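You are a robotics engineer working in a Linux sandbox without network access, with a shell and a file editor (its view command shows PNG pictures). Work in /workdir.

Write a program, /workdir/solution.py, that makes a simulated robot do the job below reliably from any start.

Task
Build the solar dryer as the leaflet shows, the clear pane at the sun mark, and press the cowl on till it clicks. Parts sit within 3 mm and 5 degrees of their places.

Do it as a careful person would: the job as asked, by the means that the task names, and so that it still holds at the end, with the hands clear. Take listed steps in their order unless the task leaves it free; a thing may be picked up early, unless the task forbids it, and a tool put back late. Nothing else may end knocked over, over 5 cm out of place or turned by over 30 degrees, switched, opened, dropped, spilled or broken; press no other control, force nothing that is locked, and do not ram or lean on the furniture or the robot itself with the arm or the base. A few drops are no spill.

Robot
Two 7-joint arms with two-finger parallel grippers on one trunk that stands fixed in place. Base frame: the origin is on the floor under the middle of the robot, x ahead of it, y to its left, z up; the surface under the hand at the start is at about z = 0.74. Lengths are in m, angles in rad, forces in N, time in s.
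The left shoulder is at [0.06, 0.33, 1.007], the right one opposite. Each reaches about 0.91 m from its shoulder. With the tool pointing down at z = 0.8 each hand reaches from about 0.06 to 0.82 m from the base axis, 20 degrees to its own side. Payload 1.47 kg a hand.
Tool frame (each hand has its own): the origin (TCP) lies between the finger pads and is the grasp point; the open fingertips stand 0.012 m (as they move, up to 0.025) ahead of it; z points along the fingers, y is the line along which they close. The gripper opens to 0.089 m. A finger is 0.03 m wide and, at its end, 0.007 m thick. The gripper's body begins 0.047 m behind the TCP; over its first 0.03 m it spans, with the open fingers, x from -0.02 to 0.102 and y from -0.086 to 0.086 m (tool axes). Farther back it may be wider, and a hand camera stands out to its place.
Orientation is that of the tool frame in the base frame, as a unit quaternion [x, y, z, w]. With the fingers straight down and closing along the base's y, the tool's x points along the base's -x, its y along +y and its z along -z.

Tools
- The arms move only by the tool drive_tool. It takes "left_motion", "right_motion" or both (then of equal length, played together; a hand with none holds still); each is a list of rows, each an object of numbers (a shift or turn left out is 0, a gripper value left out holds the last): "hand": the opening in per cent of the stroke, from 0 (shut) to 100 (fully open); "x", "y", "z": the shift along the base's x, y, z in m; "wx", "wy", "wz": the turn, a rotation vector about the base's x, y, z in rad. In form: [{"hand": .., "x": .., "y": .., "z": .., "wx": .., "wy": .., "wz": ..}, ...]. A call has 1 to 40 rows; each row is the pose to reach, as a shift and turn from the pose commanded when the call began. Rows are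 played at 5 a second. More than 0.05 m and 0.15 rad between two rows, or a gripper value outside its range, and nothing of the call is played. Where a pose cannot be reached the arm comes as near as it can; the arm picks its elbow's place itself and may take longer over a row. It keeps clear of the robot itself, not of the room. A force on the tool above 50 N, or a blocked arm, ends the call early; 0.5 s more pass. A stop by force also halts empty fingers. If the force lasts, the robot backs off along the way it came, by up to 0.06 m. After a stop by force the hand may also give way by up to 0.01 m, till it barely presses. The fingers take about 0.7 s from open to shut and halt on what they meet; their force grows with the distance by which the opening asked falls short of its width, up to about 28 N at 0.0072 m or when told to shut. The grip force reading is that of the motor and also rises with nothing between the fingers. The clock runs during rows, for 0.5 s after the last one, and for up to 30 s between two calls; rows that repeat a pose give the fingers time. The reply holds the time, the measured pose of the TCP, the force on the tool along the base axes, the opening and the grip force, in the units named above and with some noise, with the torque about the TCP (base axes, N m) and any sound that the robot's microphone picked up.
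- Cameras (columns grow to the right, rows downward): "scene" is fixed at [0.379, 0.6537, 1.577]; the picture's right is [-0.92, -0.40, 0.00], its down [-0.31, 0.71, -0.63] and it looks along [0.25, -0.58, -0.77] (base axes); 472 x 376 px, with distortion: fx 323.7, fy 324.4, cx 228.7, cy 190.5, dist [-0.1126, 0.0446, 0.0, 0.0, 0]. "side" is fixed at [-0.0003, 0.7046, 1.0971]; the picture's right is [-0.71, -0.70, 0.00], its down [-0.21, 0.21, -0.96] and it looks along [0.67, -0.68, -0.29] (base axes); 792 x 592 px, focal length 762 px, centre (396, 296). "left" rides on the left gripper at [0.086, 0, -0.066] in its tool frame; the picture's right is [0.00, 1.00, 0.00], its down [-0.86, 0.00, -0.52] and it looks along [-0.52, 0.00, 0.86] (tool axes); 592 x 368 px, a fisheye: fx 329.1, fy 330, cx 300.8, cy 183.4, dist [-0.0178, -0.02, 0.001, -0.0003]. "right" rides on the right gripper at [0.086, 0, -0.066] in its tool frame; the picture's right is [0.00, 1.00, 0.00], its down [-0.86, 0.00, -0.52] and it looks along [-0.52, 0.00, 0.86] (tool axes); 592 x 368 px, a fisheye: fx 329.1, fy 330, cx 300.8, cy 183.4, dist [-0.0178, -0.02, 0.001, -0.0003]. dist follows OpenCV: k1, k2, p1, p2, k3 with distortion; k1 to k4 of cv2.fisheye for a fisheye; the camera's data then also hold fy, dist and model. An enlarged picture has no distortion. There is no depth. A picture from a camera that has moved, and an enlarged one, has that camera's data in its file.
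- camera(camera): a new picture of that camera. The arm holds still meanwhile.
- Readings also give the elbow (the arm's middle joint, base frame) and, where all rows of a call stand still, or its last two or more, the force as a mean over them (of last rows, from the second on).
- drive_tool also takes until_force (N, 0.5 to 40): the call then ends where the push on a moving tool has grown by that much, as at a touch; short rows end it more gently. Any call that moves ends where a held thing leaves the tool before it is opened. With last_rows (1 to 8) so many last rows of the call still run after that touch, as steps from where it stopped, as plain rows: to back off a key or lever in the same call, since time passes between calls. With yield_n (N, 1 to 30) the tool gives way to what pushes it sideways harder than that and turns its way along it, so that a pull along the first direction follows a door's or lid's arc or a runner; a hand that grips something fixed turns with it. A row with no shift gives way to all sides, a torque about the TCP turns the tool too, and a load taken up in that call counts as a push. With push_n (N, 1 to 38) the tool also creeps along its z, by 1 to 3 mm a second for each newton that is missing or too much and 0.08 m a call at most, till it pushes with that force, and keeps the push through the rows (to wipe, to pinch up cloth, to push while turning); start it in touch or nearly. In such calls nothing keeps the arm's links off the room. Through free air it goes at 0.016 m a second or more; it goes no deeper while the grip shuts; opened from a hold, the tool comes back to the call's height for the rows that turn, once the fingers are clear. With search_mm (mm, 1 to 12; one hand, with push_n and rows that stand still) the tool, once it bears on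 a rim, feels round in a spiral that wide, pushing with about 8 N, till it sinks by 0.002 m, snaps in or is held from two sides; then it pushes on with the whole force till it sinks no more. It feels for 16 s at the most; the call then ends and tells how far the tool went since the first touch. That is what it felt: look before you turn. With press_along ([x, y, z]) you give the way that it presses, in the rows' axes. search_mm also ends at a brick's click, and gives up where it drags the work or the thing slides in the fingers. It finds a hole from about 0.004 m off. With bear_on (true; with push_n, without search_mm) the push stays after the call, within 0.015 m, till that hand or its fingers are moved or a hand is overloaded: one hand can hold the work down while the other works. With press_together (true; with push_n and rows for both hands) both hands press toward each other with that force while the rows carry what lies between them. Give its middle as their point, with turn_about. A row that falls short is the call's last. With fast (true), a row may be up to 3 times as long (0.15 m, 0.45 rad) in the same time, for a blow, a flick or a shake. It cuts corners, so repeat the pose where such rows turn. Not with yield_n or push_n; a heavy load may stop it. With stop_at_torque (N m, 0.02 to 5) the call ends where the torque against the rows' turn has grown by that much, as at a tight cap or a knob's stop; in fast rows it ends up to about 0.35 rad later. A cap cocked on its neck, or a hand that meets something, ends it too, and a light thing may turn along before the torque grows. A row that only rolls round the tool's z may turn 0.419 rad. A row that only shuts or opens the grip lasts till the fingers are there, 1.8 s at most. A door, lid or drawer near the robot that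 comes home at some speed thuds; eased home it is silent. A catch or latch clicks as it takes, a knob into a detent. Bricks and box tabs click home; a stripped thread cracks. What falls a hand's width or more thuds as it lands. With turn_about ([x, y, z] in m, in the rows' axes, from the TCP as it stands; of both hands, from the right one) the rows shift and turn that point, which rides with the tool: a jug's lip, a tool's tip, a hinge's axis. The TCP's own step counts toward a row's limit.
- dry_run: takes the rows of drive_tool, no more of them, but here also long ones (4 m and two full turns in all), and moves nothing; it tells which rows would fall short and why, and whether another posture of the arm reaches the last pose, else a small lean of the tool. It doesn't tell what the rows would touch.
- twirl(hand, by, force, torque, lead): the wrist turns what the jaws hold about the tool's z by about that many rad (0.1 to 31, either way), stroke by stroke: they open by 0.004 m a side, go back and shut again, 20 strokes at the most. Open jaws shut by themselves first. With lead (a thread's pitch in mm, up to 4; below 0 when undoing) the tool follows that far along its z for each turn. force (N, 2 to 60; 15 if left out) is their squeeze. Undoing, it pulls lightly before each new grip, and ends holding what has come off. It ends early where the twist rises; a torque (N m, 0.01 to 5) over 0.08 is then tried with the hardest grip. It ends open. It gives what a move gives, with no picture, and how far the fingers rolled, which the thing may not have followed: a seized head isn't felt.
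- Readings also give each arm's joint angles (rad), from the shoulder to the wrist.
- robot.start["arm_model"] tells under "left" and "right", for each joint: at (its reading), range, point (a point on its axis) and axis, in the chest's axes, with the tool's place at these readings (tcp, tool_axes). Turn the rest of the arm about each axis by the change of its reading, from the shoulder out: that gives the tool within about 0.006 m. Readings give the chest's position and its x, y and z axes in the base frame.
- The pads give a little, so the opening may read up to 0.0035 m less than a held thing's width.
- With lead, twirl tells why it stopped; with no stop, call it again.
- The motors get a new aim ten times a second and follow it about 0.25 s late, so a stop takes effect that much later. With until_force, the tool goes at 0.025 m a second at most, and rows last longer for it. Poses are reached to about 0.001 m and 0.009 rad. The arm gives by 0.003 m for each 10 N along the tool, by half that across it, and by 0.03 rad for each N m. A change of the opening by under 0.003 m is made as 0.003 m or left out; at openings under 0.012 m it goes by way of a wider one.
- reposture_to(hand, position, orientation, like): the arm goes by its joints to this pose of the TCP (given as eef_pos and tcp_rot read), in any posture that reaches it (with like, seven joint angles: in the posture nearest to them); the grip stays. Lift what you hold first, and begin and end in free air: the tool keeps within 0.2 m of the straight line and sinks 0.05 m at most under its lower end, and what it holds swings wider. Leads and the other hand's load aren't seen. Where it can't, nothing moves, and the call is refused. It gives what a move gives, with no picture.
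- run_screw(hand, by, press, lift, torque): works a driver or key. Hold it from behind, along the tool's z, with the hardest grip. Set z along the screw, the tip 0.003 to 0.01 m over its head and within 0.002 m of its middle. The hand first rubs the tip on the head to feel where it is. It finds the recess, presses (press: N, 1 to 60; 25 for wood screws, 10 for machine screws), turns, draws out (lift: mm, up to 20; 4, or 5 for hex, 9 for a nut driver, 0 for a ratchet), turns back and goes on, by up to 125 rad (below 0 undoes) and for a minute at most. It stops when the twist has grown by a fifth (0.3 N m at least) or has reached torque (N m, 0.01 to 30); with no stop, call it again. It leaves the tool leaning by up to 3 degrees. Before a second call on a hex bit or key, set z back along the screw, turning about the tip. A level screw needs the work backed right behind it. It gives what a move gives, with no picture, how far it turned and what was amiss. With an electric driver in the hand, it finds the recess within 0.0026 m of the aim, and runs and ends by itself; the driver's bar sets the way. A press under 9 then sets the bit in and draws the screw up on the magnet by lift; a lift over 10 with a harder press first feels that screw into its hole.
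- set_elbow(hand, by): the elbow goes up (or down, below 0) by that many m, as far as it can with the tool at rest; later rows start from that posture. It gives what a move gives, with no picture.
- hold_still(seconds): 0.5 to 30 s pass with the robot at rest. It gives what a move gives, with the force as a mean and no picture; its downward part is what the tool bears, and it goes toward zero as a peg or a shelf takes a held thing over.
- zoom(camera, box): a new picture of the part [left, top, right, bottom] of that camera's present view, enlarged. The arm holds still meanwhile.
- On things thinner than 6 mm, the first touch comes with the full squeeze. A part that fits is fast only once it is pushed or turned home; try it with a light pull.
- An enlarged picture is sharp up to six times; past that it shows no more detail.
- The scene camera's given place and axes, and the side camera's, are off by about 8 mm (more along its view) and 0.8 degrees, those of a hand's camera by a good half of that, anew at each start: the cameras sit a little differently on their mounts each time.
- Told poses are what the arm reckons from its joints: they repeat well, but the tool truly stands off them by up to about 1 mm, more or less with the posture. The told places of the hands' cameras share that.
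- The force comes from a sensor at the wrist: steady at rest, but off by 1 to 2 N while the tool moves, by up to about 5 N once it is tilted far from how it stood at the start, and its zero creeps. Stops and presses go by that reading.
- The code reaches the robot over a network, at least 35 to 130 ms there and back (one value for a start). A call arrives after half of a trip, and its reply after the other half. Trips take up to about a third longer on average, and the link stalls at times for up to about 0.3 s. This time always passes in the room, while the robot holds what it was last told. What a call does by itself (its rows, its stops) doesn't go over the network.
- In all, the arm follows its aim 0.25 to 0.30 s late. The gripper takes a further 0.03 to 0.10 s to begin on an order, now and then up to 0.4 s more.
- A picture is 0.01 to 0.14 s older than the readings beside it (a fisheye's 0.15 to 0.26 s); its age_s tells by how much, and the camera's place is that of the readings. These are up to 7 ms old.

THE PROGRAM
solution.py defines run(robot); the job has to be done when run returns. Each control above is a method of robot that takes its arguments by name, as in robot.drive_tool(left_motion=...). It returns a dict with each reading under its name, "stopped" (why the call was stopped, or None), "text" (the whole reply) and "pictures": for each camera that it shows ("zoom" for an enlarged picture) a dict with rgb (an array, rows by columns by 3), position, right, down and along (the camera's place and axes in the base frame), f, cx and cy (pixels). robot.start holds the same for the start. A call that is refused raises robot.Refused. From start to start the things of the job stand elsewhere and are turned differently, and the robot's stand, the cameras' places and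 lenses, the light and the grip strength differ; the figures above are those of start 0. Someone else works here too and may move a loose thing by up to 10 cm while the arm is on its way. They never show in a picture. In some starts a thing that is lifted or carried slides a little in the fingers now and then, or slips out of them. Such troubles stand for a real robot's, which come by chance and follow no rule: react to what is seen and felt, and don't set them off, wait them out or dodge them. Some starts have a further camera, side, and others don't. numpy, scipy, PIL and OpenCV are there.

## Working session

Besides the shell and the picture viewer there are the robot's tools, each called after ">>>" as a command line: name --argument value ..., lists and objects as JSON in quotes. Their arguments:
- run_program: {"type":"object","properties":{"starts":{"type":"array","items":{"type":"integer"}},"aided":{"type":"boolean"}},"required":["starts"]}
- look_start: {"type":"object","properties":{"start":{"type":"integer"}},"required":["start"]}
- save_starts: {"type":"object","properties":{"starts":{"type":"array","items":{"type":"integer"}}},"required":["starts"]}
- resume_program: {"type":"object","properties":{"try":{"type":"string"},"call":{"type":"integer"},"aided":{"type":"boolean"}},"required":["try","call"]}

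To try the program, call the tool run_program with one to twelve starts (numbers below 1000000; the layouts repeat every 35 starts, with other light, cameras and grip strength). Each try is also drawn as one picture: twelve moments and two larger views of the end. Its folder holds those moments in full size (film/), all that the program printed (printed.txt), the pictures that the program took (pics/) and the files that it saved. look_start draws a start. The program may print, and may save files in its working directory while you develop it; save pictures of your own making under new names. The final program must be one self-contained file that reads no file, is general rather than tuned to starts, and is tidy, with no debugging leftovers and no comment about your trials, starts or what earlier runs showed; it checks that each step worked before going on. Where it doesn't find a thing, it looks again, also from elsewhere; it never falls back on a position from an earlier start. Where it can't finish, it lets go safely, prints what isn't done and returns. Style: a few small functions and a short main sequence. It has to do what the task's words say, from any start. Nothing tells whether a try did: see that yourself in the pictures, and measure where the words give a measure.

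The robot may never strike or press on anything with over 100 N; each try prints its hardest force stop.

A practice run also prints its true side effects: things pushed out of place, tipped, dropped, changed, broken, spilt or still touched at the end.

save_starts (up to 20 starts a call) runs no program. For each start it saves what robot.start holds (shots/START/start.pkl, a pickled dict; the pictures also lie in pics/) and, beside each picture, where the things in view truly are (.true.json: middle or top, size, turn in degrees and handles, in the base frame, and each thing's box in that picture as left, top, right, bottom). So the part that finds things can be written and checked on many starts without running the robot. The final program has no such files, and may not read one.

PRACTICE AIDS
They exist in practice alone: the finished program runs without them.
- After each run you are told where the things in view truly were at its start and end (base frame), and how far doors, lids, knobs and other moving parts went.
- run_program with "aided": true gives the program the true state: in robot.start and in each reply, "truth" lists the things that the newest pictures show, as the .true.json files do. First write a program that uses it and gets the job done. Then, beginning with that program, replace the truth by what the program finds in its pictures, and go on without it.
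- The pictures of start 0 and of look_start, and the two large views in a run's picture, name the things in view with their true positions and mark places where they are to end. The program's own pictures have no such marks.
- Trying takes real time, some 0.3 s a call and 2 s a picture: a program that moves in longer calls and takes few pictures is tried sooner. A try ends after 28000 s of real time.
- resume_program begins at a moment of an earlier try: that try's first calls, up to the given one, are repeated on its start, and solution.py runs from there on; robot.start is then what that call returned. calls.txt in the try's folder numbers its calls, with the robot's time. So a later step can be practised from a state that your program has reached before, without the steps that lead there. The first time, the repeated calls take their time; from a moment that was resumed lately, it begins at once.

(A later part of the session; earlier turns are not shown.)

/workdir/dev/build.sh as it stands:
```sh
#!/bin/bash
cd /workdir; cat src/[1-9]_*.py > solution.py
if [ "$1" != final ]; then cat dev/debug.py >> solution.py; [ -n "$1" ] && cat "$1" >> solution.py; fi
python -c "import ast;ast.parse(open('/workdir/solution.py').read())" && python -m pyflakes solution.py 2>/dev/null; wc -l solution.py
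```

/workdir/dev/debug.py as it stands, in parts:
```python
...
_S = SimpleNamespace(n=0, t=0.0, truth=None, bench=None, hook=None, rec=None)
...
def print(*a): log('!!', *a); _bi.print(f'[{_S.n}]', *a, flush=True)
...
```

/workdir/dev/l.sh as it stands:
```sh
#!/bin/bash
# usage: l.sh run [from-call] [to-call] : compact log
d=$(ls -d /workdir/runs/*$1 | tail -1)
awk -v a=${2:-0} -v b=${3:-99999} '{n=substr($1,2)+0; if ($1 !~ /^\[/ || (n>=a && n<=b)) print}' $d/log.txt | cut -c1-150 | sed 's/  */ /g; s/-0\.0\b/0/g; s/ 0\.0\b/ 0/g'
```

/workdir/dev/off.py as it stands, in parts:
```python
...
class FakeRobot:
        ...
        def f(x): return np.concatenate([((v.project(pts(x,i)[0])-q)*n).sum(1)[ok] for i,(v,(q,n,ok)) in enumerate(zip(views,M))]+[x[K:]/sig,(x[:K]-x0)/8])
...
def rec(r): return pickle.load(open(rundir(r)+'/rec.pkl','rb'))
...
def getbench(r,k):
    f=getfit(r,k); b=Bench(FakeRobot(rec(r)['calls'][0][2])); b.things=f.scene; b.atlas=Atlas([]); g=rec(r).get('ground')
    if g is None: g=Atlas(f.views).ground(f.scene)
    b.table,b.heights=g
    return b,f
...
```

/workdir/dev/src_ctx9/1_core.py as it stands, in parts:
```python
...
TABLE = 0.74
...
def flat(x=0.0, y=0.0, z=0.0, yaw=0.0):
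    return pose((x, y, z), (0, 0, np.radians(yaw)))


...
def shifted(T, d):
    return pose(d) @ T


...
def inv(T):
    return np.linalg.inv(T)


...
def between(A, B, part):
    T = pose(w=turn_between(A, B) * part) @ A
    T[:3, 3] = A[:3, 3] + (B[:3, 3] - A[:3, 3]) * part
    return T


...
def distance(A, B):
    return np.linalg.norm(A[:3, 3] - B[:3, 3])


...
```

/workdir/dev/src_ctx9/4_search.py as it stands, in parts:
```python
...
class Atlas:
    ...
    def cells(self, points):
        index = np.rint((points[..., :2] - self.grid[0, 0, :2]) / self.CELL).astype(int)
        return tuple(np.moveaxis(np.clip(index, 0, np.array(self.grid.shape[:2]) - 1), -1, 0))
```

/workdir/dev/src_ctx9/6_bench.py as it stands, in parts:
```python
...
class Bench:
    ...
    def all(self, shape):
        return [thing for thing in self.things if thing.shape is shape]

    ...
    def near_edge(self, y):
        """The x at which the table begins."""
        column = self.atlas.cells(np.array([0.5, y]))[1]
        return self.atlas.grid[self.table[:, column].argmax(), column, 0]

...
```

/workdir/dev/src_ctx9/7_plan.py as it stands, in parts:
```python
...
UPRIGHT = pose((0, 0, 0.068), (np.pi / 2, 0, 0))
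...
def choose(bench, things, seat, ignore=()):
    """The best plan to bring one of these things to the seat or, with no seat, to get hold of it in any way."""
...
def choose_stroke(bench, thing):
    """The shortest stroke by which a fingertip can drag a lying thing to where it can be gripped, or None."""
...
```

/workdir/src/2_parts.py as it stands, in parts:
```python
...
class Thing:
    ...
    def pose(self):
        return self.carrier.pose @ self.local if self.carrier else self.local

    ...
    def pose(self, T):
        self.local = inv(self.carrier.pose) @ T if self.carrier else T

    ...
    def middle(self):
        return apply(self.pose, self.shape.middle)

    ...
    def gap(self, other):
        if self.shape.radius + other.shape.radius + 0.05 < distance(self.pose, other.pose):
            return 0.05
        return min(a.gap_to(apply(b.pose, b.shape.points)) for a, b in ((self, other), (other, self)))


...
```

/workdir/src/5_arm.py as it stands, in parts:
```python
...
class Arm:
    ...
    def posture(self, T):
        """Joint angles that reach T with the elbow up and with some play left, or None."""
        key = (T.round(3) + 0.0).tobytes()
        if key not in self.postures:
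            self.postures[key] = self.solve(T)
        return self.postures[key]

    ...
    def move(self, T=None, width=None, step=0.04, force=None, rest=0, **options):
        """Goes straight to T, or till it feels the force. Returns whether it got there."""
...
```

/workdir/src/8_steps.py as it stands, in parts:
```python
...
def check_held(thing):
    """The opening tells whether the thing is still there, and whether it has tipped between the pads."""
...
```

>>> resume_program --try "028_start50" --call 690 --aided true

```text
start 50: the program ran to its end; ended at 1821 s after 246 calls; force stops 0; side effects: none; picture: runs/029_start50/film.png
truly, at the start (base frame, m): dryer base middle [0.608, -0.051, 0.753], turned -88.0 degrees; heat stone middle [0.376, 0.401, 0.751], turned -155.0 degrees; grooved post middle [0.492, 0.372, 0.829], turned -73.0 degrees; grooved post middle [0.545, 0.388, 0.829], turned 107.0 degrees; grooved post middle [0.597, 0.405, 0.829], turned 17.0 degrees; grooved post middle [0.65, 0.421, 0.829], turned -73.0 degrees; runner wall middle [0.605, 0.281, 0.813], turned 170.0 degrees; runner wall middle [0.577, 0.113, 0.813], turned -10.0 degrees; black panel middle [0.595, 0.219, 0.814], turned -10.0 degrees; clear pane middle [0.587, 0.172, 0.814], turned -10.0 degrees; drying sieve middle [0.408, 0.146, 0.749], turned -4.0 degrees; drying sieve middle [0.418, -0.2, 0.749], turned -179.0 degrees; dryer roof middle [0.601, -0.297, 0.753], turned -89.0 degrees; chimney pipe middle [0.769, -0.299, 0.775], turned 47.0 degrees; stem thermometer middle [0.646, -0.473, 0.761], turned -37.0 degrees; chimney cowl middle [0.455, -0.327, 0.76], turned -52.0 degrees
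truly, at the end (base frame, m): dryer base middle [0.505, -0.045, 0.753], turned -90.0 degrees; grooved post middle [0.44, 0.04, 0.831], turned -90.0 degrees; grooved post middle [0.44, -0.13, 0.831], turned 0.0 degrees; grooved post middle [0.57, 0.039, 0.831], turned 180.0 degrees; grooved post middle [0.57, -0.13, 0.831], turned 90.0 degrees; runner wall middle [0.505, -0.12, 0.83], turned 180.0 degrees; runner wall middle [0.506, 0.03, 0.83], turned 0.0 degrees; black panel middle [0.571, -0.046, 0.83], turned -90.0 degrees; clear pane middle [0.44, -0.045, 0.83], turned -90.0 degrees; drying sieve middle [0.505, -0.045, 0.815], turned 90.0 degrees; drying sieve middle [0.505, -0.045, 0.859], turned 90.0 degrees; dryer roof middle [0.506, -0.044, 0.915], turned -90.0 degrees; chimney pipe middle [0.506, -0.045, 0.944], turned -134.0 degrees; stem thermometer middle [0.475, -0.104, 0.901], turned -91.0 degrees; chimney cowl middle [0.506, -0.045, 0.989], turned -98.0 degrees; thermometer holder middle [0.44, -0.415, 0.756], turned -90.0 degrees
[774] Trying again: the cowl did not click.
[901] Trying again: the thermometer does not sit right.
[935] The solar dryer is built.
```

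```bash
cd /workdir; dev/l.sh 029_start50 740 950 | grep -v "fit#\| way " | cut -c1-120
```

```text
[748 1406s] stopped: stopped in row 4 (left hand): the held thing left the tool; the commanded pose is now the measured 
[748 1406s] PRESS False
[750 1406s] SEATED cowl True 0.9 -0.4 -1.0 0.2 0 0
[751 1412s] plan table left cost 0.10 pick [ 504. -42. 1005.] hd -44 tilt 10 put [476. 218. 776.] hd -104
[751 1412s] plan table left cost 0.10 pick [ 504. -42. 1005.] hd -44 tilt 10 put [476. 218. 776.] hd -104
[754 1424s] plan table left cost 0.10 pick [ 504. -42. 1005.] hd -44 tilt 10 put [476. 218. 776.] hd -104
[759 1435s] took, width 0.0497
[774 1456s] !! Trying again: the cowl did not click.
[779 1464s] MOUNT cowl
[779 1464s] MOUNT pipe
[779 1464s] plan pipe None
[779 1464s] plan None right cost 0.40 pick [516. -55. 981.] hd -46 tilt 45 put [516. -55. 981.] hd -46
[781 1487s] plan pipe None
[781 1487s] plan pipe None
[781 1487s] plan None right cost 0.24 pick [517. -57. 981.] hd -47 tilt 44 put [517. -57. 981.] hd -47
[786 1526s] took, width 0.0336
[787 1527s] meet left seat True cost 0.00 490.0 -29.9 1090.0 -89.5 -31.2 -31.5 grip -5.2 -1.7 61.2 180.0 -18.0 18.0
[805 1567s] HANDED to left 0.034
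[805 1567s] plan pipe left cost 0.00 pick [ 434. 133. 1129.] hd -0 tilt 25 put [505. -41. 971.] hd -73
[810 1576s] lookout 18 423.7 -191.6 1075.1 -180.0 29.0 -120.0
[818 1592s] IN pipe True rel goal 0.3 0.3 0.1 0.1 0.1 -0.2 F [-1.2 0.1 1.8] calls 4
[823 1597s] SEATED pipe True 0.4 0.1 0.2 -0.1 -0.1 0
[824 1603s] plan None right cost 0.17 pick [472. 216. 776.] hd -14 tilt 10 put [472. 216. 776.] hd -14
[824 1603s] plan cowl right cost 0.15 pick [470. 216. 777.] hd -14 tilt 18 put [ 501. -42. 1007.] hd -14
[828 1617s] plan cowl right cost 0.00 pick [471. 215. 777.] hd -14 tilt 18 put [ 501. -42. 1007.] hd -14
[833 1628s] took, width 0.0497
[844 1643s] lookout 16 535.1 122.7 1091.8 180.0 29.0 80.0
[854 1660s] IN cowl True rel goal -0.4 0.7 0.6 0.4 0 -0.2 F [0. 0.1 0.9] calls 6
[865 1679s] TEXT heard: snap
[867 1682s] PRESS True
[868 1686s] MOUNT thermometer
[868 1686s] plan thermometer right cost 1.78 pick [ 646. -474. 798.] hd 60 tilt 18 put [ 475. -105. 940.] hd 50
[871 1693s] plan thermometer right cost 1.68 pick [ 645. -475. 799.] hd 53 tilt 26 put [ 475. -107. 941.] hd 80
[876 1704s] took, width 0.038
[884 1716s] lookout 20 461.7 90.5 1057.1 180.0 29.0 100.0
[895 1734s] IN thermometer True rel goal 0.3 -0.5 0.7 -0.1 0.1 0.2 F [0.4 0.3 0.6] calls 7
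[900 1738s] SEATED thermometer True 0.4 -0.4 0.6 0 0 0
[901 1744s] !! Trying again: the thermometer does not sit right.
[905 1752s] MOUNT thermometer
[905 1752s] plan thermometer right cost 0.63 pick [ 476. -105. 939.] hd 95 tilt 18 put [ 475. -105. 938.] hd 15
[907 1761s] plan thermometer right cost 0.46 pick [ 475. -106. 939.] hd 89 tilt 18 put [ 475. -105. 938.] hd 15
[912 1776s] took, width 0.0368
[918 1787s] lookout 17 461.6 89.8 1055.1 180.0 29.0 100.0
[929 1805s] IN thermometer True rel goal -0.7 0.1 0.2 -0.1 -0.2 0 F [0.4 0.4 0.1] calls 7
[934 1809s] SEATED thermometer True -0.8 0.1 0.2 -0.1 -0.1 0
[935 1816s] !! The solar dryer is built.
[938 1821s] END
```

```bash
cd /workdir && ls runs | wc -l; grep -h "Trying again\|Stopped" runs/0{1[89],2[0-7]}_*/printed.txt | sed 's/^\[[0-9]*\] //' | sort | uniq -c | sort -rn | head -40; ls -d runs/0{1[89],2[0-7]}_* | wc -l; df -h /workdir | tail -1
```

```text
115
     17 Trying again: the thermometer is out of reach.
     12 Trying again: the post slipped out.
      9 Trying again: the stand was not found.
      8 Trying again: the sieve slipped out.
      7 Trying again: the dryer is not where it was.
      6 Trying again: the post was not found.
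      5 Trying again: the right runner wall could not be gripped the right way.
      4 Trying again: the thermometer was not gripped.
      4 Trying again: the thermometer has moved.
      4 Trying again: the thermometer did not go in.
      4 Trying again: the thermometer could not be made out.
      4 Trying again: the stone slipped out.
      4 Trying again: the sieve was not gripped.
      4 Trying again: the sieve is out of reach.
      4 Trying again: the runner wall was not found.
      4 Trying again: the roof slipped out.
      4 Trying again: the pipe is out of reach.
      4 Stopped: the thermometer is out of reach. Not done: thermometer.
      3 Trying again: the thermometer slipped out.
      3 Trying again: the lower sieve does not sit right.
      3 Trying again: the base was not gripped.
      2 Trying again: the thermometer was not carried through.
      2 Trying again: the stone has moved.
      2 Trying again: the runner wall slipped out.
      2 Trying again: the roof was not found.
      2 Trying again: the roof is out of reach.
      2 Trying again: the post has moved.
      2 Trying again: the post could not be made out.
      2 Trying again: the pipe slipped out.
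      2 Trying again: the pipe could not be made out.
      2 Trying again: the hands did not meet.
      2 Trying again: the cowl slipped out.
      2 Trying again: the cowl has moved.
      2 Stopped: the thermometer was not found. Not done: thermometer.
      1 Trying again: the stone was not seen in the hand.
      1 Trying again: the stone does not sit right.
      1 Trying again: the sieve has turned in the hand.
      1 Trying again: the runner wall is out of reach.
      1 Trying again: the roof hangs askew.
      1 Trying again: the post was not gripped.
80
/dev/vda        252G  7.8G   74G  10% /
```

```bash
cd /workdir && cat > dev/t28.py <<'EOF'
exec(open('/workdir/dev/off.py').read())
# a panel flat on the table: is there a stroke and then a grip?
rng=np.random.default_rng(int(sys.argv[1]))
for r in sys.argv[2:]:
    F=rec(r)['fits']; k=next(i for i,f in enumerate(F) if f['scene'][f['thing']][0]=='black panel' and f['n']>100)
    b,g=getbench(r,k); t=g.thing; t.carrier=None
    for arm in b.arms:
        T=arm.home; arm.aim=T; arm.reply=dict(arm.reply); arm.reply[arm.side+'_eef_pos']=T[:3,3]; arm.reply[arm.side+'_tcp_rot']=Rotation.from_matrix(T[:3,:3]).as_quat(); arm.reply[arm.side+'_joint angles']=arm.posture(T)
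    c=t.middle
    for n in range(200):
        xy=c[:2]+rng.normal(size=2)*(.05+n*.002)
        t.pose=flat(*xy,TABLE+.002,rng.uniform(0,360))@inv(UPRIGHT)
        if b.gap(t,[t])>.001 and b.table[b.atlas.cells(t.corners)].all(): break
    t0=time.time(); p=choose_stroke(b,t)
    print(r,'edge',round(b.near_edge(t.middle[1]),2),t.middle,n,p and (p.arm.side,round(p.cost,2),p.shift),f'{time.time()-t0:.0f}s',flush=True)
    if p:
        t.pose=shifted(t.pose,p.shift); q=choose(b,[t],None); P=t.pose@q.grip.pose
        print('    ',q.arm.side,round(q.cost,2),P[:3,3],'z',P[:3,2],'x',P[:3,0])
EOF
(timeout 500 python dev/t28.py 0 027_start50 027_start70 027_start71 027_start74 > /tmp/a.txt 2>&1 & sleep 3; timeout 500 python dev/t28.py 1 027_start75 027_start77 027_start79 027_start80 > /tmp/b.txt 2>&1; wait); cat /tmp/a.txt /tmp/b.txt
```

```text
027_start50 edge 0.32 [ 0.29 -0.66  0.74] 199 ('right', np.float64(0.1), array([ 0.08, -0.03,  0.  ])) 2s
     right 1.62 [ 0.28 -0.71  0.75] z [ 0.69 -0.38 -0.62] x [-0.49 -0.87  0.  ]
027_start70 edge 0.08 [0.08 0.7  0.74] 199 None 0s
027_start71 edge 0.27 [0.53 0.53 0.74] 134 None 18s
027_start74 edge 0.38 [-0.28 -0.48  0.74] 199 None 0s
027_start75 edge 0.42 [-0.66 -0.18  0.74] 199 None 0s
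027_start77 edge 0.27 [0.69 0.32 0.74] 133 None 8s
027_start79 edge 0.08 [-0.12  0.58  0.74] 199 None 0s
027_start80 edge 0.27 [0.37 0.47 0.74] 142 ('left', np.float64(0.53), array([-0.05,  0.02,  0.  ])) 7s
     left 1.48 [0.24 0.54 0.75] z [ 0.28 -0.74 -0.62] x [0.94 0.35 0.  ]
```

```bash
cd /workdir && cat > dev/x2.py <<'EOF'

# practice: let go of a panel once, somewhere along its way
_cw = carrying_way; _S.dropped = set()
def carrying_way(bench, arm, thing, goal):
    way = _cw(bench, arm, thing, goal)
    rng = np.random.default_rng(int(abs(bench.arms[0].first[0, 3]) * 1e6) + SEED)
    victims = [VICTIMS[rng.integers(len(VICTIMS))]]
    if thing.shape in victims and thing.shape not in _S.dropped:
        _S.dropped.add(thing.shape)
        pts = [arm.aim, *way]; L = np.cumsum([distance(a, b) for a, b in zip(pts, pts[1:])]); s = rng.uniform(0.15, 0.95) * L[-1]
        k = int(np.searchsorted(L, s))
        for T in way[:k]: arm.move(T, step=0.03)
        arm.move(between(pts[k], pts[k + 1], 1 - (L[k] - s) / distance(pts[k], pts[k + 1])), step=0.03)
        arm.move(width=thing.grip.width + 0.006, rest=4); arm.move(width=0, rest=4)
        print('DROPPED', thing.shape.name, (arm.pose[:3, 3] * 1000).round())
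        check_held(thing)
    return way
EOF
(echo "SEED=0; VICTIMS=[PANEL,PANE]"; cat dev/x2.py) > dev/h.py; dev/build.sh dev/h.py
```

```text
2325 solution.py
```

>>> run_program --starts '[82,83,85,86,87,88,89,105]' --aided true

```text
start 82: the program ran to its end; ended at 809 s after 448 calls; force stops 0; side effects: none; picture: runs/030_start82/film.png
truly, at the start (base frame, m): dryer base middle [0.645, 0.0, 0.753], turned -90.0 degrees; heat stone middle [0.425, 0.275, 0.751], turned 54.0 degrees; grooved post middle [0.552, 0.4, 0.829], turned -90.0 degrees; grooved post middle [0.608, 0.4, 0.829], turned 90.0 degrees; grooved post middle [0.662, 0.4, 0.829], turned 0.0 degrees; grooved post middle [0.717, 0.4, 0.829], turned -90.0 degrees; runner wall middle [0.56, 0.322, 0.813], turned -166.0 degrees; runner wall middle [0.601, 0.155, 0.813], turned 14.0 degrees; black panel middle [0.575, 0.26, 0.814], turned 14.0 degrees; clear pane middle [0.586, 0.214, 0.814], turned 14.0 degrees; drying sieve middle [0.639, 0.514, 0.749], turned -174.0 degrees; drying sieve middle [0.464, -0.249, 0.749], turned -87.0 degrees; dryer roof middle [0.668, -0.27, 0.753], turned -91.0 degrees; chimney pipe middle [0.788, -0.426, 0.775], turned 17.0 degrees; stem thermometer middle [0.506, -0.458, 0.761], turned 155.0 degrees; chimney cowl middle [0.65, -0.537, 0.76], turned 31.0 degrees
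truly, at the end (base frame, m): dryer base middle [0.55, -0.015, 0.753], turned -90.0 degrees; heat stone middle [0.55, -0.015, 0.773], turned 90.0 degrees; grooved post middle [0.485, -0.1, 0.831], turned 0.0 degrees; grooved post middle [0.485, 0.07, 0.831], turned -90.0 degrees; grooved post middle [0.615, 0.07, 0.831], turned 180.0 degrees; grooved post middle [0.616, -0.1, 0.831], turned 89.0 degrees; runner wall middle [0.549, -0.09, 0.83], turned -180.0 degrees; runner wall middle [0.55, 0.06, 0.83], turned 0.0 degrees; black panel middle [0.565, -0.232, 0.756], turned 84.0 degrees; clear pane middle [0.585, 0.219, 0.814], turned 14.0 degrees; drying sieve middle [0.639, 0.514, 0.749], turned -174.0 degrees; drying sieve middle [0.464, -0.249, 0.749], turned -87.0 degrees; dryer roof middle [0.668, -0.27, 0.753], turned -91.0 degrees; chimney pipe middle [0.788, -0.426, 0.775], turned 17.0 degrees; stem thermometer middle [0.506, -0.458, 0.761], turned 155.0 degrees; chimney cowl middle [0.65, -0.537, 0.76], turned 31.0 degrees
[322] DROPPED black panel [ 623.   18. 1075.]
[322] Trying again: the black panel slipped out.
[351] Trying again: the black panel is out of reach.
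[375] Trying again: the black panel is out of reach.
[399] Trying again: the black panel is out of reach.
[423] Trying again: the black panel is out of reach.
[447] Stopped: the black panel is out of reach. Not done: black panel, lower sieve, upper sieve, clear pane, roof, pipe, cowl, thermometer.

start 83: the program ran to its end; ended at 874 s after 473 calls; force stops 0; side effects: none; picture: runs/030_start83/film.png
truly, at the start (base frame, m): dryer base middle [0.617, -0.005, 0.753], turned -90.0 degrees; heat stone middle [0.497, 0.296, 0.751], turned -59.0 degrees; grooved post middle [0.577, 0.442, 0.829], turned -91.0 degrees; grooved post middle [0.632, 0.441, 0.829], turned 89.0 degrees; grooved post middle [0.687, 0.44, 0.829], turned -1.0 degrees; grooved post middle [0.742, 0.438, 0.829], turned -91.0 degrees; runner wall middle [0.626, 0.325, 0.813], turned -166.0 degrees; runner wall middle [0.668, 0.159, 0.813], turned 14.0 degrees; black panel middle [0.641, 0.263, 0.814], turned 14.0 degrees; clear pane middle [0.653, 0.217, 0.814], turned 14.0 degrees; drying sieve middle [0.418, 0.129, 0.749], turned -104.0 degrees; drying sieve middle [0.414, -0.086, 0.749], turned 125.0 degrees; dryer roof middle [0.651, -0.267, 0.753], turned -90.0 degrees; chimney pipe middle [0.685, -0.472, 0.775], turned -15.0 degrees; stem thermometer middle [0.591, -0.491, 0.761], turned -48.0 degrees; chimney cowl middle [0.481, -0.479, 0.76], turned -136.0 degrees
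truly, at the end (base frame, m): dryer base middle [0.506, -0.015, 0.753], turned -90.0 degrees; heat stone middle [0.506, -0.016, 0.773], turned -90.0 degrees; grooved post middle [0.44, -0.101, 0.831], turned 0.0 degrees; grooved post middle [0.571, 0.07, 0.831], turned -179.0 degrees; grooved post middle [0.571, -0.1, 0.831], turned 90.0 degrees; grooved post middle [0.441, 0.07, 0.831], turned -91.0 degrees; runner wall middle [0.506, -0.09, 0.83], turned 180.0 degrees; runner wall middle [0.507, 0.059, 0.83], turned 0.0 degrees; black panel middle [0.744, 0.341, 0.754], turned 5.0 degrees; clear pane middle [0.652, 0.221, 0.814], turned 14.0 degrees; drying sieve middle [0.425, 0.414, 0.749], turned -149.0 degrees; drying sieve middle [0.426, -0.234, 0.749], turned 170.0 degrees; dryer roof middle [0.651, -0.267, 0.753], turned -90.0 degrees; chimney pipe middle [0.685, -0.472, 0.775], turned -15.0 degrees; stem thermometer middle [0.591, -0.491, 0.761], turned -48.0 degrees; chimney cowl middle [0.481, -0.479, 0.76], turned -136.0 degrees
[347] DROPPED black panel [ 640.  252. 1066.]
[347] Trying again: the black panel slipped out.
[376] Trying again: the black panel is out of reach.
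[400] Trying again: the black panel is out of reach.
[424] Trying again: the black panel is out of reach.
[448] Trying again: the black panel is out of reach.
[472] Stopped: the black panel is out of reach. Not done: black panel, lower sieve, upper sieve, clear pane, roof, pipe, cowl, thermometer.

start 85: the program ran to its end; ended at 1246 s after 710 calls; force stops 0; side effects: none; picture: runs/030_start85/film.png
truly, at the start (base frame, m): dryer base middle [0.608, -0.051, 0.753], turned -88.0 degrees; heat stone middle [0.376, 0.401, 0.751], turned -155.0 degrees; grooved post middle [0.492, 0.372, 0.829], turned -73.0 degrees; grooved post middle [0.545, 0.388, 0.829], turned 107.0 degrees; grooved post middle [0.597, 0.405, 0.829], turned 17.0 degrees; grooved post middle [0.65, 0.421, 0.829], turned -73.0 degrees; runner wall middle [0.605, 0.281, 0.813], turned 170.0 degrees; runner wall middle [0.577, 0.113, 0.813], turned -10.0 degrees; black panel middle [0.595, 0.219, 0.814], turned -10.0 degrees; clear pane middle [0.587, 0.172, 0.814], turned -10.0 degrees; drying sieve middle [0.408, 0.146, 0.749], turned -4.0 degrees; drying sieve middle [0.418, -0.2, 0.749], turned -179.0 degrees; dryer roof middle [0.601, -0.297, 0.753], turned -89.0 degrees; chimney pipe middle [0.769, -0.299, 0.775], turned 47.0 degrees; stem thermometer middle [0.646, -0.473, 0.761], turned -37.0 degrees; chimney cowl middle [0.455, -0.327, 0.76], turned -52.0 degrees
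truly, at the end (base frame, m): dryer base middle [0.506, -0.044, 0.753], turned -90.0 degrees; heat stone middle [0.505, -0.044, 0.773], turned 90.0 degrees; grooved post middle [0.441, 0.041, 0.831], turned -89.0 degrees; grooved post middle [0.57, 0.041, 0.831], turned -180.0 degrees; grooved post middle [0.441, -0.129, 0.831], turned 0.0 degrees; grooved post middle [0.571, -0.129, 0.831], turned 90.0 degrees; runner wall middle [0.505, -0.119, 0.83], turned -180.0 degrees; runner wall middle [0.505, 0.031, 0.83], turned 0.0 degrees; black panel middle [0.57, -0.044, 0.83], turned -90.0 degrees; clear pane middle [0.441, -0.045, 0.83], turned -90.0 degrees; drying sieve middle [0.506, -0.045, 0.815], turned 90.0 degrees; drying sieve middle [0.506, -0.045, 0.859], turned 90.0 degrees; dryer roof middle [0.506, -0.044, 0.915], turned -90.0 degrees; chimney pipe middle [0.506, -0.043, 0.944], turned -92.0 degrees; stem thermometer middle [0.477, -0.104, 0.901], turned -90.0 degrees; chimney cowl middle [0.506, -0.043, 0.989], turned -43.0 degrees
[341] DROPPED black panel [ 598.  202. 1070.]
[341] Trying again: the black panel slipped out.
[542] Trying again: the pipe slipped out.
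[708] The solar dryer is built.

start 86: the program ran to its end; ended at 1541 s after 817 calls; force stops 0; side effects: none; picture: runs/030_start86/film.png
truly, at the start (base frame, m): dryer base middle [0.485, -0.159, 0.753], turned -178.0 degrees; heat stone middle [0.408, 0.278, 0.751], turned -91.0 degrees; grooved post middle [0.608, 0.295, 0.829], turned -107.0 degrees; grooved post middle [0.661, 0.279, 0.829], turned 73.0 degrees; grooved post middle [0.713, 0.263, 0.829], turned -17.0 degrees; grooved post middle [0.766, 0.247, 0.829], turned -107.0 degrees; runner wall middle [0.669, 0.173, 0.813], turned 177.0 degrees; runner wall middle [0.659, 0.002, 0.813], turned -3.0 degrees; black panel middle [0.665, 0.11, 0.814], turned -3.0 degrees; clear pane middle [0.663, 0.062, 0.814], turned -3.0 degrees; drying sieve middle [0.463, 0.055, 0.749], turned -122.0 degrees; drying sieve middle [0.423, -0.356, 0.749], turned -102.0 degrees; dryer roof middle [0.61, -0.405, 0.753], turned -90.0 degrees; chimney pipe middle [0.453, -0.602, 0.775], turned 127.0 degrees; stem thermometer middle [0.372, -0.526, 0.761], turned -54.0 degrees; chimney cowl middle [0.621, -0.573, 0.76], turned 74.0 degrees
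truly, at the end (base frame, m): dryer base middle [0.461, -0.058, 0.753], turned -90.0 degrees; heat stone middle [0.461, -0.058, 0.773], turned -90.0 degrees; grooved post middle [0.526, 0.027, 0.831], turned -180.0 degrees; grooved post middle [0.526, -0.143, 0.831], turned 90.0 degrees; grooved post middle [0.396, -0.143, 0.831], turned 0.0 degrees; grooved post middle [0.396, 0.026, 0.831], turned -90.0 degrees; runner wall middle [0.461, -0.133, 0.83], turned -180.0 degrees; runner wall middle [0.46, 0.017, 0.83], turned 1.0 degrees; black panel middle [0.526, -0.058, 0.83], turned -90.0 degrees; clear pane middle [0.396, -0.059, 0.83], turned 90.0 degrees; drying sieve middle [0.461, -0.057, 0.859], turned -90.0 degrees; drying sieve middle [0.461, -0.058, 0.815], turned 91.0 degrees; dryer roof middle [0.462, -0.059, 0.915], turned -90.0 degrees; chimney pipe middle [0.462, -0.059, 0.944], turned 138.0 degrees; stem thermometer middle [0.433, -0.118, 0.901], turned -90.0 degrees; chimney cowl middle [0.462, -0.059, 0.989], turned 84.0 degrees
[359] Trying again: the sieve was not gripped.
[390] Trying again: the sieve is out of reach.
[512] DROPPED clear pane [ 520.    6. 1079.]
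[512] Trying again: the clear pane slipped out.
solution.py:2245: UserWarning: Gimbal lock detected. Setting third angle to zero since it is not possible to uniquely determine all angles.
  if after: after(r, c, *a, **k)
[622] Trying again: the clear pane could not be gripped the right way.
[814] The solar dryer is built.

start 87: the program ran to its end; ended at 3068 s after 1900 calls; force stops 0; side effects: none; picture: runs/030_start87/film.png
truly, at the start (base frame, m): dryer base middle [0.705, -0.007, 0.753], turned -92.0 degrees; heat stone middle [0.475, 0.389, 0.751], turned -157.0 degrees; grooved post middle [0.59, 0.45, 0.829], turned -94.0 degrees; grooved post middle [0.645, 0.446, 0.829], turned 86.0 degrees; grooved post middle [0.7, 0.443, 0.829], turned -4.0 degrees; grooved post middle [0.754, 0.439, 0.829], turned -94.0 degrees; runner wall middle [0.766, 0.326, 0.813], turned 167.0 degrees; runner wall middle [0.728, 0.159, 0.813], turned -13.0 degrees; black panel middle [0.752, 0.264, 0.814], turned -13.0 degrees; clear pane middle [0.741, 0.217, 0.814], turned -13.0 degrees; drying sieve middle [0.547, 0.244, 0.749], turned -151.0 degrees; drying sieve middle [0.503, -0.203, 0.749], turned -98.0 degrees; dryer roof middle [0.706, -0.263, 0.753], turned -86.0 degrees; chimney pipe middle [0.611, -0.504, 0.775], turned -68.0 degrees; stem thermometer middle [0.88, -0.381, 0.761], turned 33.0 degrees; chimney cowl middle [0.714, -0.483, 0.76], turned -112.0 degrees
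truly, at the end (base frame, m): dryer base middle [0.566, -0.003, 0.753], turned -89.0 degrees; heat stone middle [0.567, -0.003, 0.773], turned 91.0 degrees; grooved post middle [0.629, 0.084, 0.831], turned -179.0 degrees; grooved post middle [0.634, -0.086, 0.831], turned 91.0 degrees; grooved post middle [0.504, -0.089, 0.831], turned 1.0 degrees; grooved post middle [0.5, 0.081, 0.831], turned -89.0 degrees; runner wall middle [0.569, -0.078, 0.83], turned -179.0 degrees; runner wall middle [0.565, 0.073, 0.83], turned 1.0 degrees; black panel middle [0.632, -0.001, 0.83], turned 92.0 degrees; clear pane middle [0.502, -0.005, 0.83], turned -89.0 degrees; drying sieve middle [0.567, -0.002, 0.859], turned -89.0 degrees; drying sieve middle [0.568, -0.003, 0.815], turned -89.0 degrees; dryer roof middle [0.567, -0.002, 0.915], turned -89.0 degrees; chimney pipe middle [0.567, -0.002, 0.944], turned -77.0 degrees; stem thermometer middle [0.538, -0.063, 0.901], turned -89.0 degrees; chimney cowl middle [0.567, -0.002, 0.989], turned -121.0 degrees
[311] DROPPED black panel [ 737.  244. 1076.]
[311] Trying again: the black panel slipped out.
[349] Trying again: the black panel was not gripped.
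[383] Trying again: the black panel was not gripped.
[417] Trying again: the black panel was not gripped.
solution.py:2245: UserWarning: Gimbal lock detected. Setting third angle to zero since it is not possible to uniquely determine all angles.
  if after: after(r, c, *a, **k)
[523] Trying again: the black panel could not be gripped the right way.
[751] Trying again: the lower sieve did not go in.
[939] Trying again: the lower sieve did not go in.
[1129] Trying again: the lower sieve did not go in.
[1321] Trying again: the lower sieve did not go in.
[1517] Trying again: the lower sieve did not go in.
[1862] Trying again: the thermometer does not sit right.
[1897] The solar dryer is built.

start 88: the program ran to its end; ended at 1221 s after 669 calls; force stops 0; side effects: none; picture: runs/030_start88/film.png
truly, at the start (base frame, m): dryer base middle [0.689, -0.058, 0.753], turned -80.0 degrees; heat stone middle [0.489, 0.307, 0.751], turned -31.0 degrees; grooved post middle [0.635, 0.357, 0.829], turned -87.0 degrees; grooved post middle [0.69, 0.36, 0.829], turned 93.0 degrees; grooved post middle [0.745, 0.362, 0.829], turned 3.0 degrees; grooved post middle [0.8, 0.365, 0.829], turned -87.0 degrees; runner wall middle [0.658, 0.291, 0.813], turned 177.0 degrees; runner wall middle [0.65, 0.12, 0.813], turned -3.0 degrees; black panel middle [0.655, 0.228, 0.814], turned -3.0 degrees; clear pane middle [0.653, 0.18, 0.814], turned -3.0 degrees; drying sieve middle [0.467, 0.111, 0.749], turned -101.0 degrees; drying sieve middle [0.492, -0.199, 0.749], turned -75.0 degrees; dryer roof middle [0.707, -0.371, 0.753], turned 12.0 degrees; chimney pipe middle [0.721, -0.567, 0.775], turned -90.0 degrees; stem thermometer middle [0.456, -0.325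, 0.761], turned 171.0 degrees; chimney cowl middle [0.481, -0.549, 0.76], turned -127.0 degrees
truly, at the end (base frame, m): dryer base middle [0.551, -0.03, 0.753], turned -90.0 degrees; heat stone middle [0.551, -0.03, 0.773], turned -90.0 degrees; grooved post middle [0.616, -0.114, 0.831], turned 91.0 degrees; grooved post middle [0.616, 0.055, 0.831], turned -180.0 degrees; grooved post middle [0.486, -0.114, 0.831], turned 0.0 degrees; grooved post middle [0.486, 0.055, 0.831], turned -90.0 degrees; runner wall middle [0.552, -0.104, 0.83], turned 180.0 degrees; runner wall middle [0.551, 0.045, 0.83], turned 0.0 degrees; black panel middle [0.615, -0.03, 0.83], turned -90.0 degrees; clear pane middle [0.486, -0.03, 0.83], turned -90.0 degrees; drying sieve middle [0.552, -0.03, 0.859], turned -90.0 degrees; drying sieve middle [0.551, -0.029, 0.815], turned -90.0 degrees; dryer roof middle [0.552, -0.029, 0.915], turned -90.0 degrees; chimney pipe middle [0.552, -0.029, 0.944], turned -100.0 degrees; stem thermometer middle [0.522, -0.089, 0.901], turned -90.0 degrees; chimney cowl middle [0.552, -0.029, 0.989], turned -135.0 degrees
[350] DROPPED black panel [655. 217. 964.]
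[350] Trying again: the black panel slipped out.
[667] The solar dryer is built.

start 89: the program ran to its end; ended at 1241 s after 606 calls; force stops 0; side effects: none; picture: runs/030_start89/film.png
truly, at the start (base frame, m): dryer base middle [0.663, 0.004, 0.753], turned -88.0 degrees; heat stone middle [0.598, 0.511, 0.751], turned 172.0 degrees; grooved post middle [0.583, 0.409, 0.829], turned -95.0 degrees; grooved post middle [0.638, 0.404, 0.829], turned 85.0 degrees; grooved post middle [0.693, 0.399, 0.829], turned -5.0 degrees; grooved post middle [0.747, 0.394, 0.829], turned -95.0 degrees; runner wall middle [0.705, 0.331, 0.813], turned 175.0 degrees; runner wall middle [0.689, 0.16, 0.813], turned -5.0 degrees; black panel middle [0.699, 0.268, 0.814], turned -5.0 degrees; clear pane middle [0.695, 0.22, 0.814], turned -5.0 degrees; drying sieve middle [0.488, 0.06, 0.749], turned 96.0 degrees; drying sieve middle [0.522, -0.208, 0.749], turned -99.0 degrees; dryer roof middle [0.726, -0.242, 0.753], turned -88.0 degrees; chimney pipe middle [0.674, -0.459, 0.775], turned 95.0 degrees; stem thermometer middle [0.472, -0.335, 0.761], turned -51.0 degrees; chimney cowl middle [0.824, -0.465, 0.76], turned 60.0 degrees
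truly, at the end (base frame, m): dryer base middle [0.565, 0.0, 0.753], turned -90.0 degrees; heat stone middle [0.566, 0.0, 0.773], turned 90.0 degrees; grooved post middle [0.63, 0.085, 0.831], turned 180.0 degrees; grooved post middle [0.63, -0.085, 0.831], turned 90.0 degrees; grooved post middle [0.5, -0.085, 0.831], turned 0.0 degrees; grooved post middle [0.5, 0.085, 0.831], turned -90.0 degrees; runner wall middle [0.565, -0.075, 0.83], turned 180.0 degrees; runner wall middle [0.565, 0.075, 0.83], turned 0.0 degrees; black panel middle [0.629, -0.001, 0.83], turned -90.0 degrees; clear pane middle [0.747, 0.033, 0.742], turned 9.0 degrees; drying sieve middle [0.566, 0.0, 0.859], turned 90.0 degrees; drying sieve middle [0.566, 0.001, 0.815], turned -89.0 degrees; dryer roof middle [0.726, -0.242, 0.753], turned -88.0 degrees; chimney pipe middle [0.674, -0.459, 0.775], turned 95.0 degrees; stem thermometer middle [0.472, -0.335, 0.761], turned -51.0 degrees; chimney cowl middle [0.824, -0.465, 0.76], turned 60.0 degrees
[431] DROPPED clear pane [ 547.   53. 1080.]
[431] Trying again: the clear pane slipped out.
[472] Trying again: the clear pane is out of reach.
[509] Trying again: the clear pane is out of reach.
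[532] Trying again: the clear pane is out of reach.
[569] Trying again: the clear pane is out of reach.
[605] Stopped: the clear pane is out of reach. Not done: clear pane, roof, pipe, cowl, thermometer.

start 105: the program ran to its end; ended at 1390 s after 688 calls; force stops 0; side effects: none; picture: runs/030_start105/film.png
truly, at the start (base frame, m): dryer base middle [0.681, -0.062, 0.753], turned -177.0 degrees; heat stone middle [0.455, 0.397, 0.751], turned -112.0 degrees; grooved post middle [0.543, 0.394, 0.829], turned -88.0 degrees; grooved post middle [0.598, 0.396, 0.829], turned 92.0 degrees; grooved post middle [0.653, 0.398, 0.829], turned 2.0 degrees; grooved post middle [0.708, 0.4, 0.829], turned -88.0 degrees; runner wall middle [0.655, 0.247, 0.813], turned -177.0 degrees; runner wall middle [0.664, 0.076, 0.813], turned 3.0 degrees; black panel middle [0.659, 0.184, 0.814], turned 3.0 degrees; clear pane middle [0.661, 0.136, 0.814], turned 3.0 degrees; drying sieve middle [0.469, 0.186, 0.749], turned 23.0 degrees; drying sieve middle [0.466, -0.124, 0.749], turned 10.0 degrees; dryer roof middle [0.658, -0.311, 0.753], turned -91.0 degrees; chimney pipe middle [0.853, -0.438, 0.775], turned 78.0 degrees; stem thermometer middle [0.757, -0.523, 0.761], turned -146.0 degrees; chimney cowl middle [0.59, -0.512, 0.76], turned 6.0 degrees
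truly, at the end (base frame, m): dryer base middle [0.49, -0.032, 0.753], turned -90.0 degrees; heat stone middle [0.49, -0.032, 0.773], turned 90.0 degrees; grooved post middle [0.555, -0.117, 0.831], turned 90.0 degrees; grooved post middle [0.556, 0.053, 0.831], turned 180.0 degrees; grooved post middle [0.425, 0.054, 0.831], turned -91.0 degrees; grooved post middle [0.425, -0.116, 0.831], turned 0.0 degrees; runner wall middle [0.49, -0.107, 0.83], turned 180.0 degrees; runner wall middle [0.491, 0.043, 0.83], turned 0.0 degrees; black panel middle [0.555, -0.032, 0.83], turned -90.0 degrees; clear pane middle [0.48, 0.036, 0.91], turned -83.0 degrees; drying sieve middle [0.491, -0.032, 0.859], turned 89.0 degrees; drying sieve middle [0.49, -0.032, 0.815], turned -91.0 degrees; dryer roof middle [0.658, -0.311, 0.753], turned -91.0 degrees; chimney pipe middle [0.853, -0.438, 0.775], turned 78.0 degrees; stem thermometer middle [0.757, -0.523, 0.761], turned -146.0 degrees; chimney cowl middle [0.59, -0.512, 0.76], turned 6.0 degrees
[379] Trying again: the sieve was not gripped.
[496] DROPPED clear pane [ 555.   50. 1081.]
[496] Trying again: the clear pane slipped out.
[539] Trying again: the clear pane was not found.
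[576] Trying again: the clear pane was not found.
[613] Trying again: the clear pane was not found.
[650] Trying again: the clear pane was not found.
[687] Stopped: the clear pane was not found. Not done: clear pane, roof, pipe, cowl, thermometer.
```

```bash
cd /workdir; dev/l.sh 030_start86 345 400 | cut -c1-130; echo; dev/l.sh 030_start105 365 415 | cut -c1-130
```

```text
[347 595s] fit#189 base + lr 0.38 d= 0.8 3.1 0 0 0 0
[347 595s] fit#190 base + l 0.59 d= -1.3 -2.7 -0.3 -0.1 -0.2 0
[347 595s] fit#191 base + r 0.68 d= 1.2 2.7 0.8 0.2 0.3 0
[347 595s] fit#192 black panel lr 0.47 d= 0 -0.8 -0.4 0 0 0.2
[347 595s] fit#193 black panel lr 0.48 d= 0 -0.3 0.1 0.1 0 0
[347 595s] SEATED black panel True 0.1 0.2 0.1 0.1 0 -0.1
[348 600s] MOUNT lower sieve
[348 600s] plan upper sieve left cost 0.40 pick [461. 364. 771.] hd -32 tilt 0 put [406. -72. 881.] hd -90
[348 600s] plan upper sieve left cost 0.27 pick [ 372. -339. 775.] hd -102 tilt 18 put [407. -52. 884.] hd -90
[348 600s] plan lower sieve left cost 1.53 pick [505. 457. 773.] hd 148 tilt 10 put [406. -54. 839.] hd -90
[351 613s] fit#194 sieve + l 0.89 d= -0.2 0.7 0 0 0 -0.4
[351 613s] plan lower sieve left cost 1.38 pick [505. 456. 773.] hd 147 tilt 10 put [406. -54. 839.] hd -90
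[354 619s] fit#195 sieve + l 0.89 d= -0.4 -1.8 0 0 0 0.1
[359 629s] !! Trying again: the sieve was not gripped.
[364 638s] fit#196 base + r 0.62 d= 3.0 1.2 0 0 0 -0.1
[364 638s] fit#197 base + r 0.62 d= 0 0 0 0 0 0
[379 661s] fit#204.. best sieve 0.32 d= -209.9 362.9 51.6 -0.8 1.5 121.5
[385 677s] fit#205.. best sieve 0.41 d= 0.5 -0.1 16.5 -179.9 -0.9 0.2
[385 677s] fit#211.. best sieve 33.64 d= 0 0.2 0 0.6 0.1 -0.1
[385 677s] fit#215 sieve lll 0.61 d= -0.1 0 0 0.3 0.1 0
[385 677s] examine#205 sieve 0.39 from [472. 355. 743.] to [472. 356. 756.] lean 178
[385 677s] FOUND sieve True [472. 355. 749.] lean 178 yaw 149 truth [472. 358. 749.] tilt 0 yaw -31.0
[385 677s] MOUNT lower sieve
[385 677s] plan None None
[385 677s] plan upper sieve None
[385 677s] plan upper sieve left cost 0.27 pick [ 372. -339. 775.] hd -102 tilt 18 put [408. -54. 884.] hd -90
[385 677s] plan lower sieve None
[385 677s] plan None None
[385 677s] plan None None
[385 677s] plan None None
[385 677s] plan None None
[385 677s] plan None None
[385 677s] plan None None
[385 677s] plan None None
[385 677s] plan None None
[385 677s] plan None None
[385 677s] plan None None
[385 677s] plan None None
[385 677s] plan None None
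[385 677s] plan None None
[385 677s] plan None None
[385 677s] plan None None
[385 677s] plan None None
[385 677s] plan None None
[385 677s] plan None None
[385 677s] plan None None
[385 677s] plan None None
[385 677s] plan None None
[385 677s] plan None None
[385 677s] plan None None
[385 677s] plan None None
[385 677s] plan None None
[385 677s] plan None None
[385 677s] plan None None
[385 677s] plan None None
[385 677s] plan None None
[385 677s] plan None None
[385 677s] plan None None
[385 677s] plan None None
[385 677s] plan None None
[385 677s] plan None None
[385 677s] plan None None
[385 677s] plan None None
[385 677s] plan None None
[385 677s] plan None None
[385 677s] plan None left cost 1.77 pick [285. 239. 762.] hd -31 tilt 50 put [285. 239. 762.] hd -31
[390 719s] !! Trying again: the sieve is out of reach.
[394 727s] fit#216 base + r 0.61 d= -0.3 0.1 0 0 0 0
[394 727s] fit#217 base + r 0.61 d= 0 0 0 0 0 0

[366 630s] fit#195 base + lr 0.54 d= -2.1 0.6 0 0 0 0
[366 630s] fit#196 base + l 0.73 d= 1.7 -0.1 -0.5 0 -0.2 0
[366 630s] fit#197 base + r 0.77 d= -1.8 0.1 0.7 0.2 0.3 0
[366 630s] fit#198 black panel lr 0.58 d= 0 -0.8 -0.2 0 0.2 -0.2
[366 630s] fit#199 black panel lr 0.57 d= 0 0.1 0.2 0 0 -0.1
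[366 630s] SEATED black panel True 0.4 0.5 0.2 0 0 -0.3
[367 635s] MOUNT lower sieve
[367 635s] plan upper sieve right cost 0.26 pick [460. 239. 773.] hd 23 tilt 10 put [439. -18. 883.] hd 90
[367 635s] plan upper sieve left cost 0.22 pick [ 401. -328. 775.] hd -80 tilt 18 put [439. -40. 884.] hd -90
[367 635s] plan lower sieve left cost 1.08 pick [ 399. -316. 773.] hd -80 tilt 10 put [439. -27. 838.] hd -90
[371 646s] fit#200 sieve + l 0.76 d= 1.5 -0.7 0 0 0 -0.1
[371 646s] plan lower sieve left cost 0.94 pick [ 399. -317. 773.] hd -80 tilt 10 put [439. -27. 838.] hd -90
[374 653s] fit#201 sieve + l 0.66 d= -0.5 0.4 0 0 0 0
[379 663s] !! Trying again: the sieve was not gripped.
[384 671s] fit#202 base + r 0.60 d= 2.3 2.5 0 0 0 -0.2
[384 671s] fit#203 base + r 0.60 d= 0 0 0 0 0 0
[399 694s] fit#210.. best sieve 0.28 d= 226.2 -40.3 67.1 1.6 1.0 169.1
[405 710s] fit#211.. best sieve 0.48 d= -0.8 0 -0.5 1.3 -0.5 -179.7
[405 710s] fit#217.. best sieve 90.32 d= 0 0 0 -0.1 0 -180.0
[405 710s] fit#221 sieve rrr 0.71 d= 0 0 -0.1 0 0 0
[405 710s] examine#211 sieve 0.48 from [ 491. -265. 741.] to [ 491. -266. 740.] lean 1
[405 710s] FOUND sieve True [ 491. -266. 749.] lean 0 yaw 101 truth [ 490. -264. 749.] tilt 0 yaw -79.0
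[405 710s] MOUNT lower sieve
[405 710s] plan None left cost 0.17 pick [ 440. -272. 773.] hd -79 tilt 10 put [ 440. -272. 773.] hd -79
[405 710s] plan lower sieve left cost 1.00 pick [ 440. -272. 773.] hd -79 tilt 10 put [442. -29. 838.] hd -91
[408 723s] fit#222 sieve + l 0.81 d= 1.2 0 0 0 0 0.2
[408 723s] plan lower sieve left cost 0.85 pick [ 440. -271. 773.] hd -79 tilt 10 put [442. -29. 838.] hd -91
[411 730s] fit#223 sieve + l 0.77 d= 0.4 0.3 0 0 0 0
[413 736s] took, width 0.0099
[414 738s] way [ 440 -271 836] [ 480 -270 836] [ 484 -269 836] [ 484 -269 836] [ 454 -232 836] [ 454 -232 988] [288 -28 988]
```

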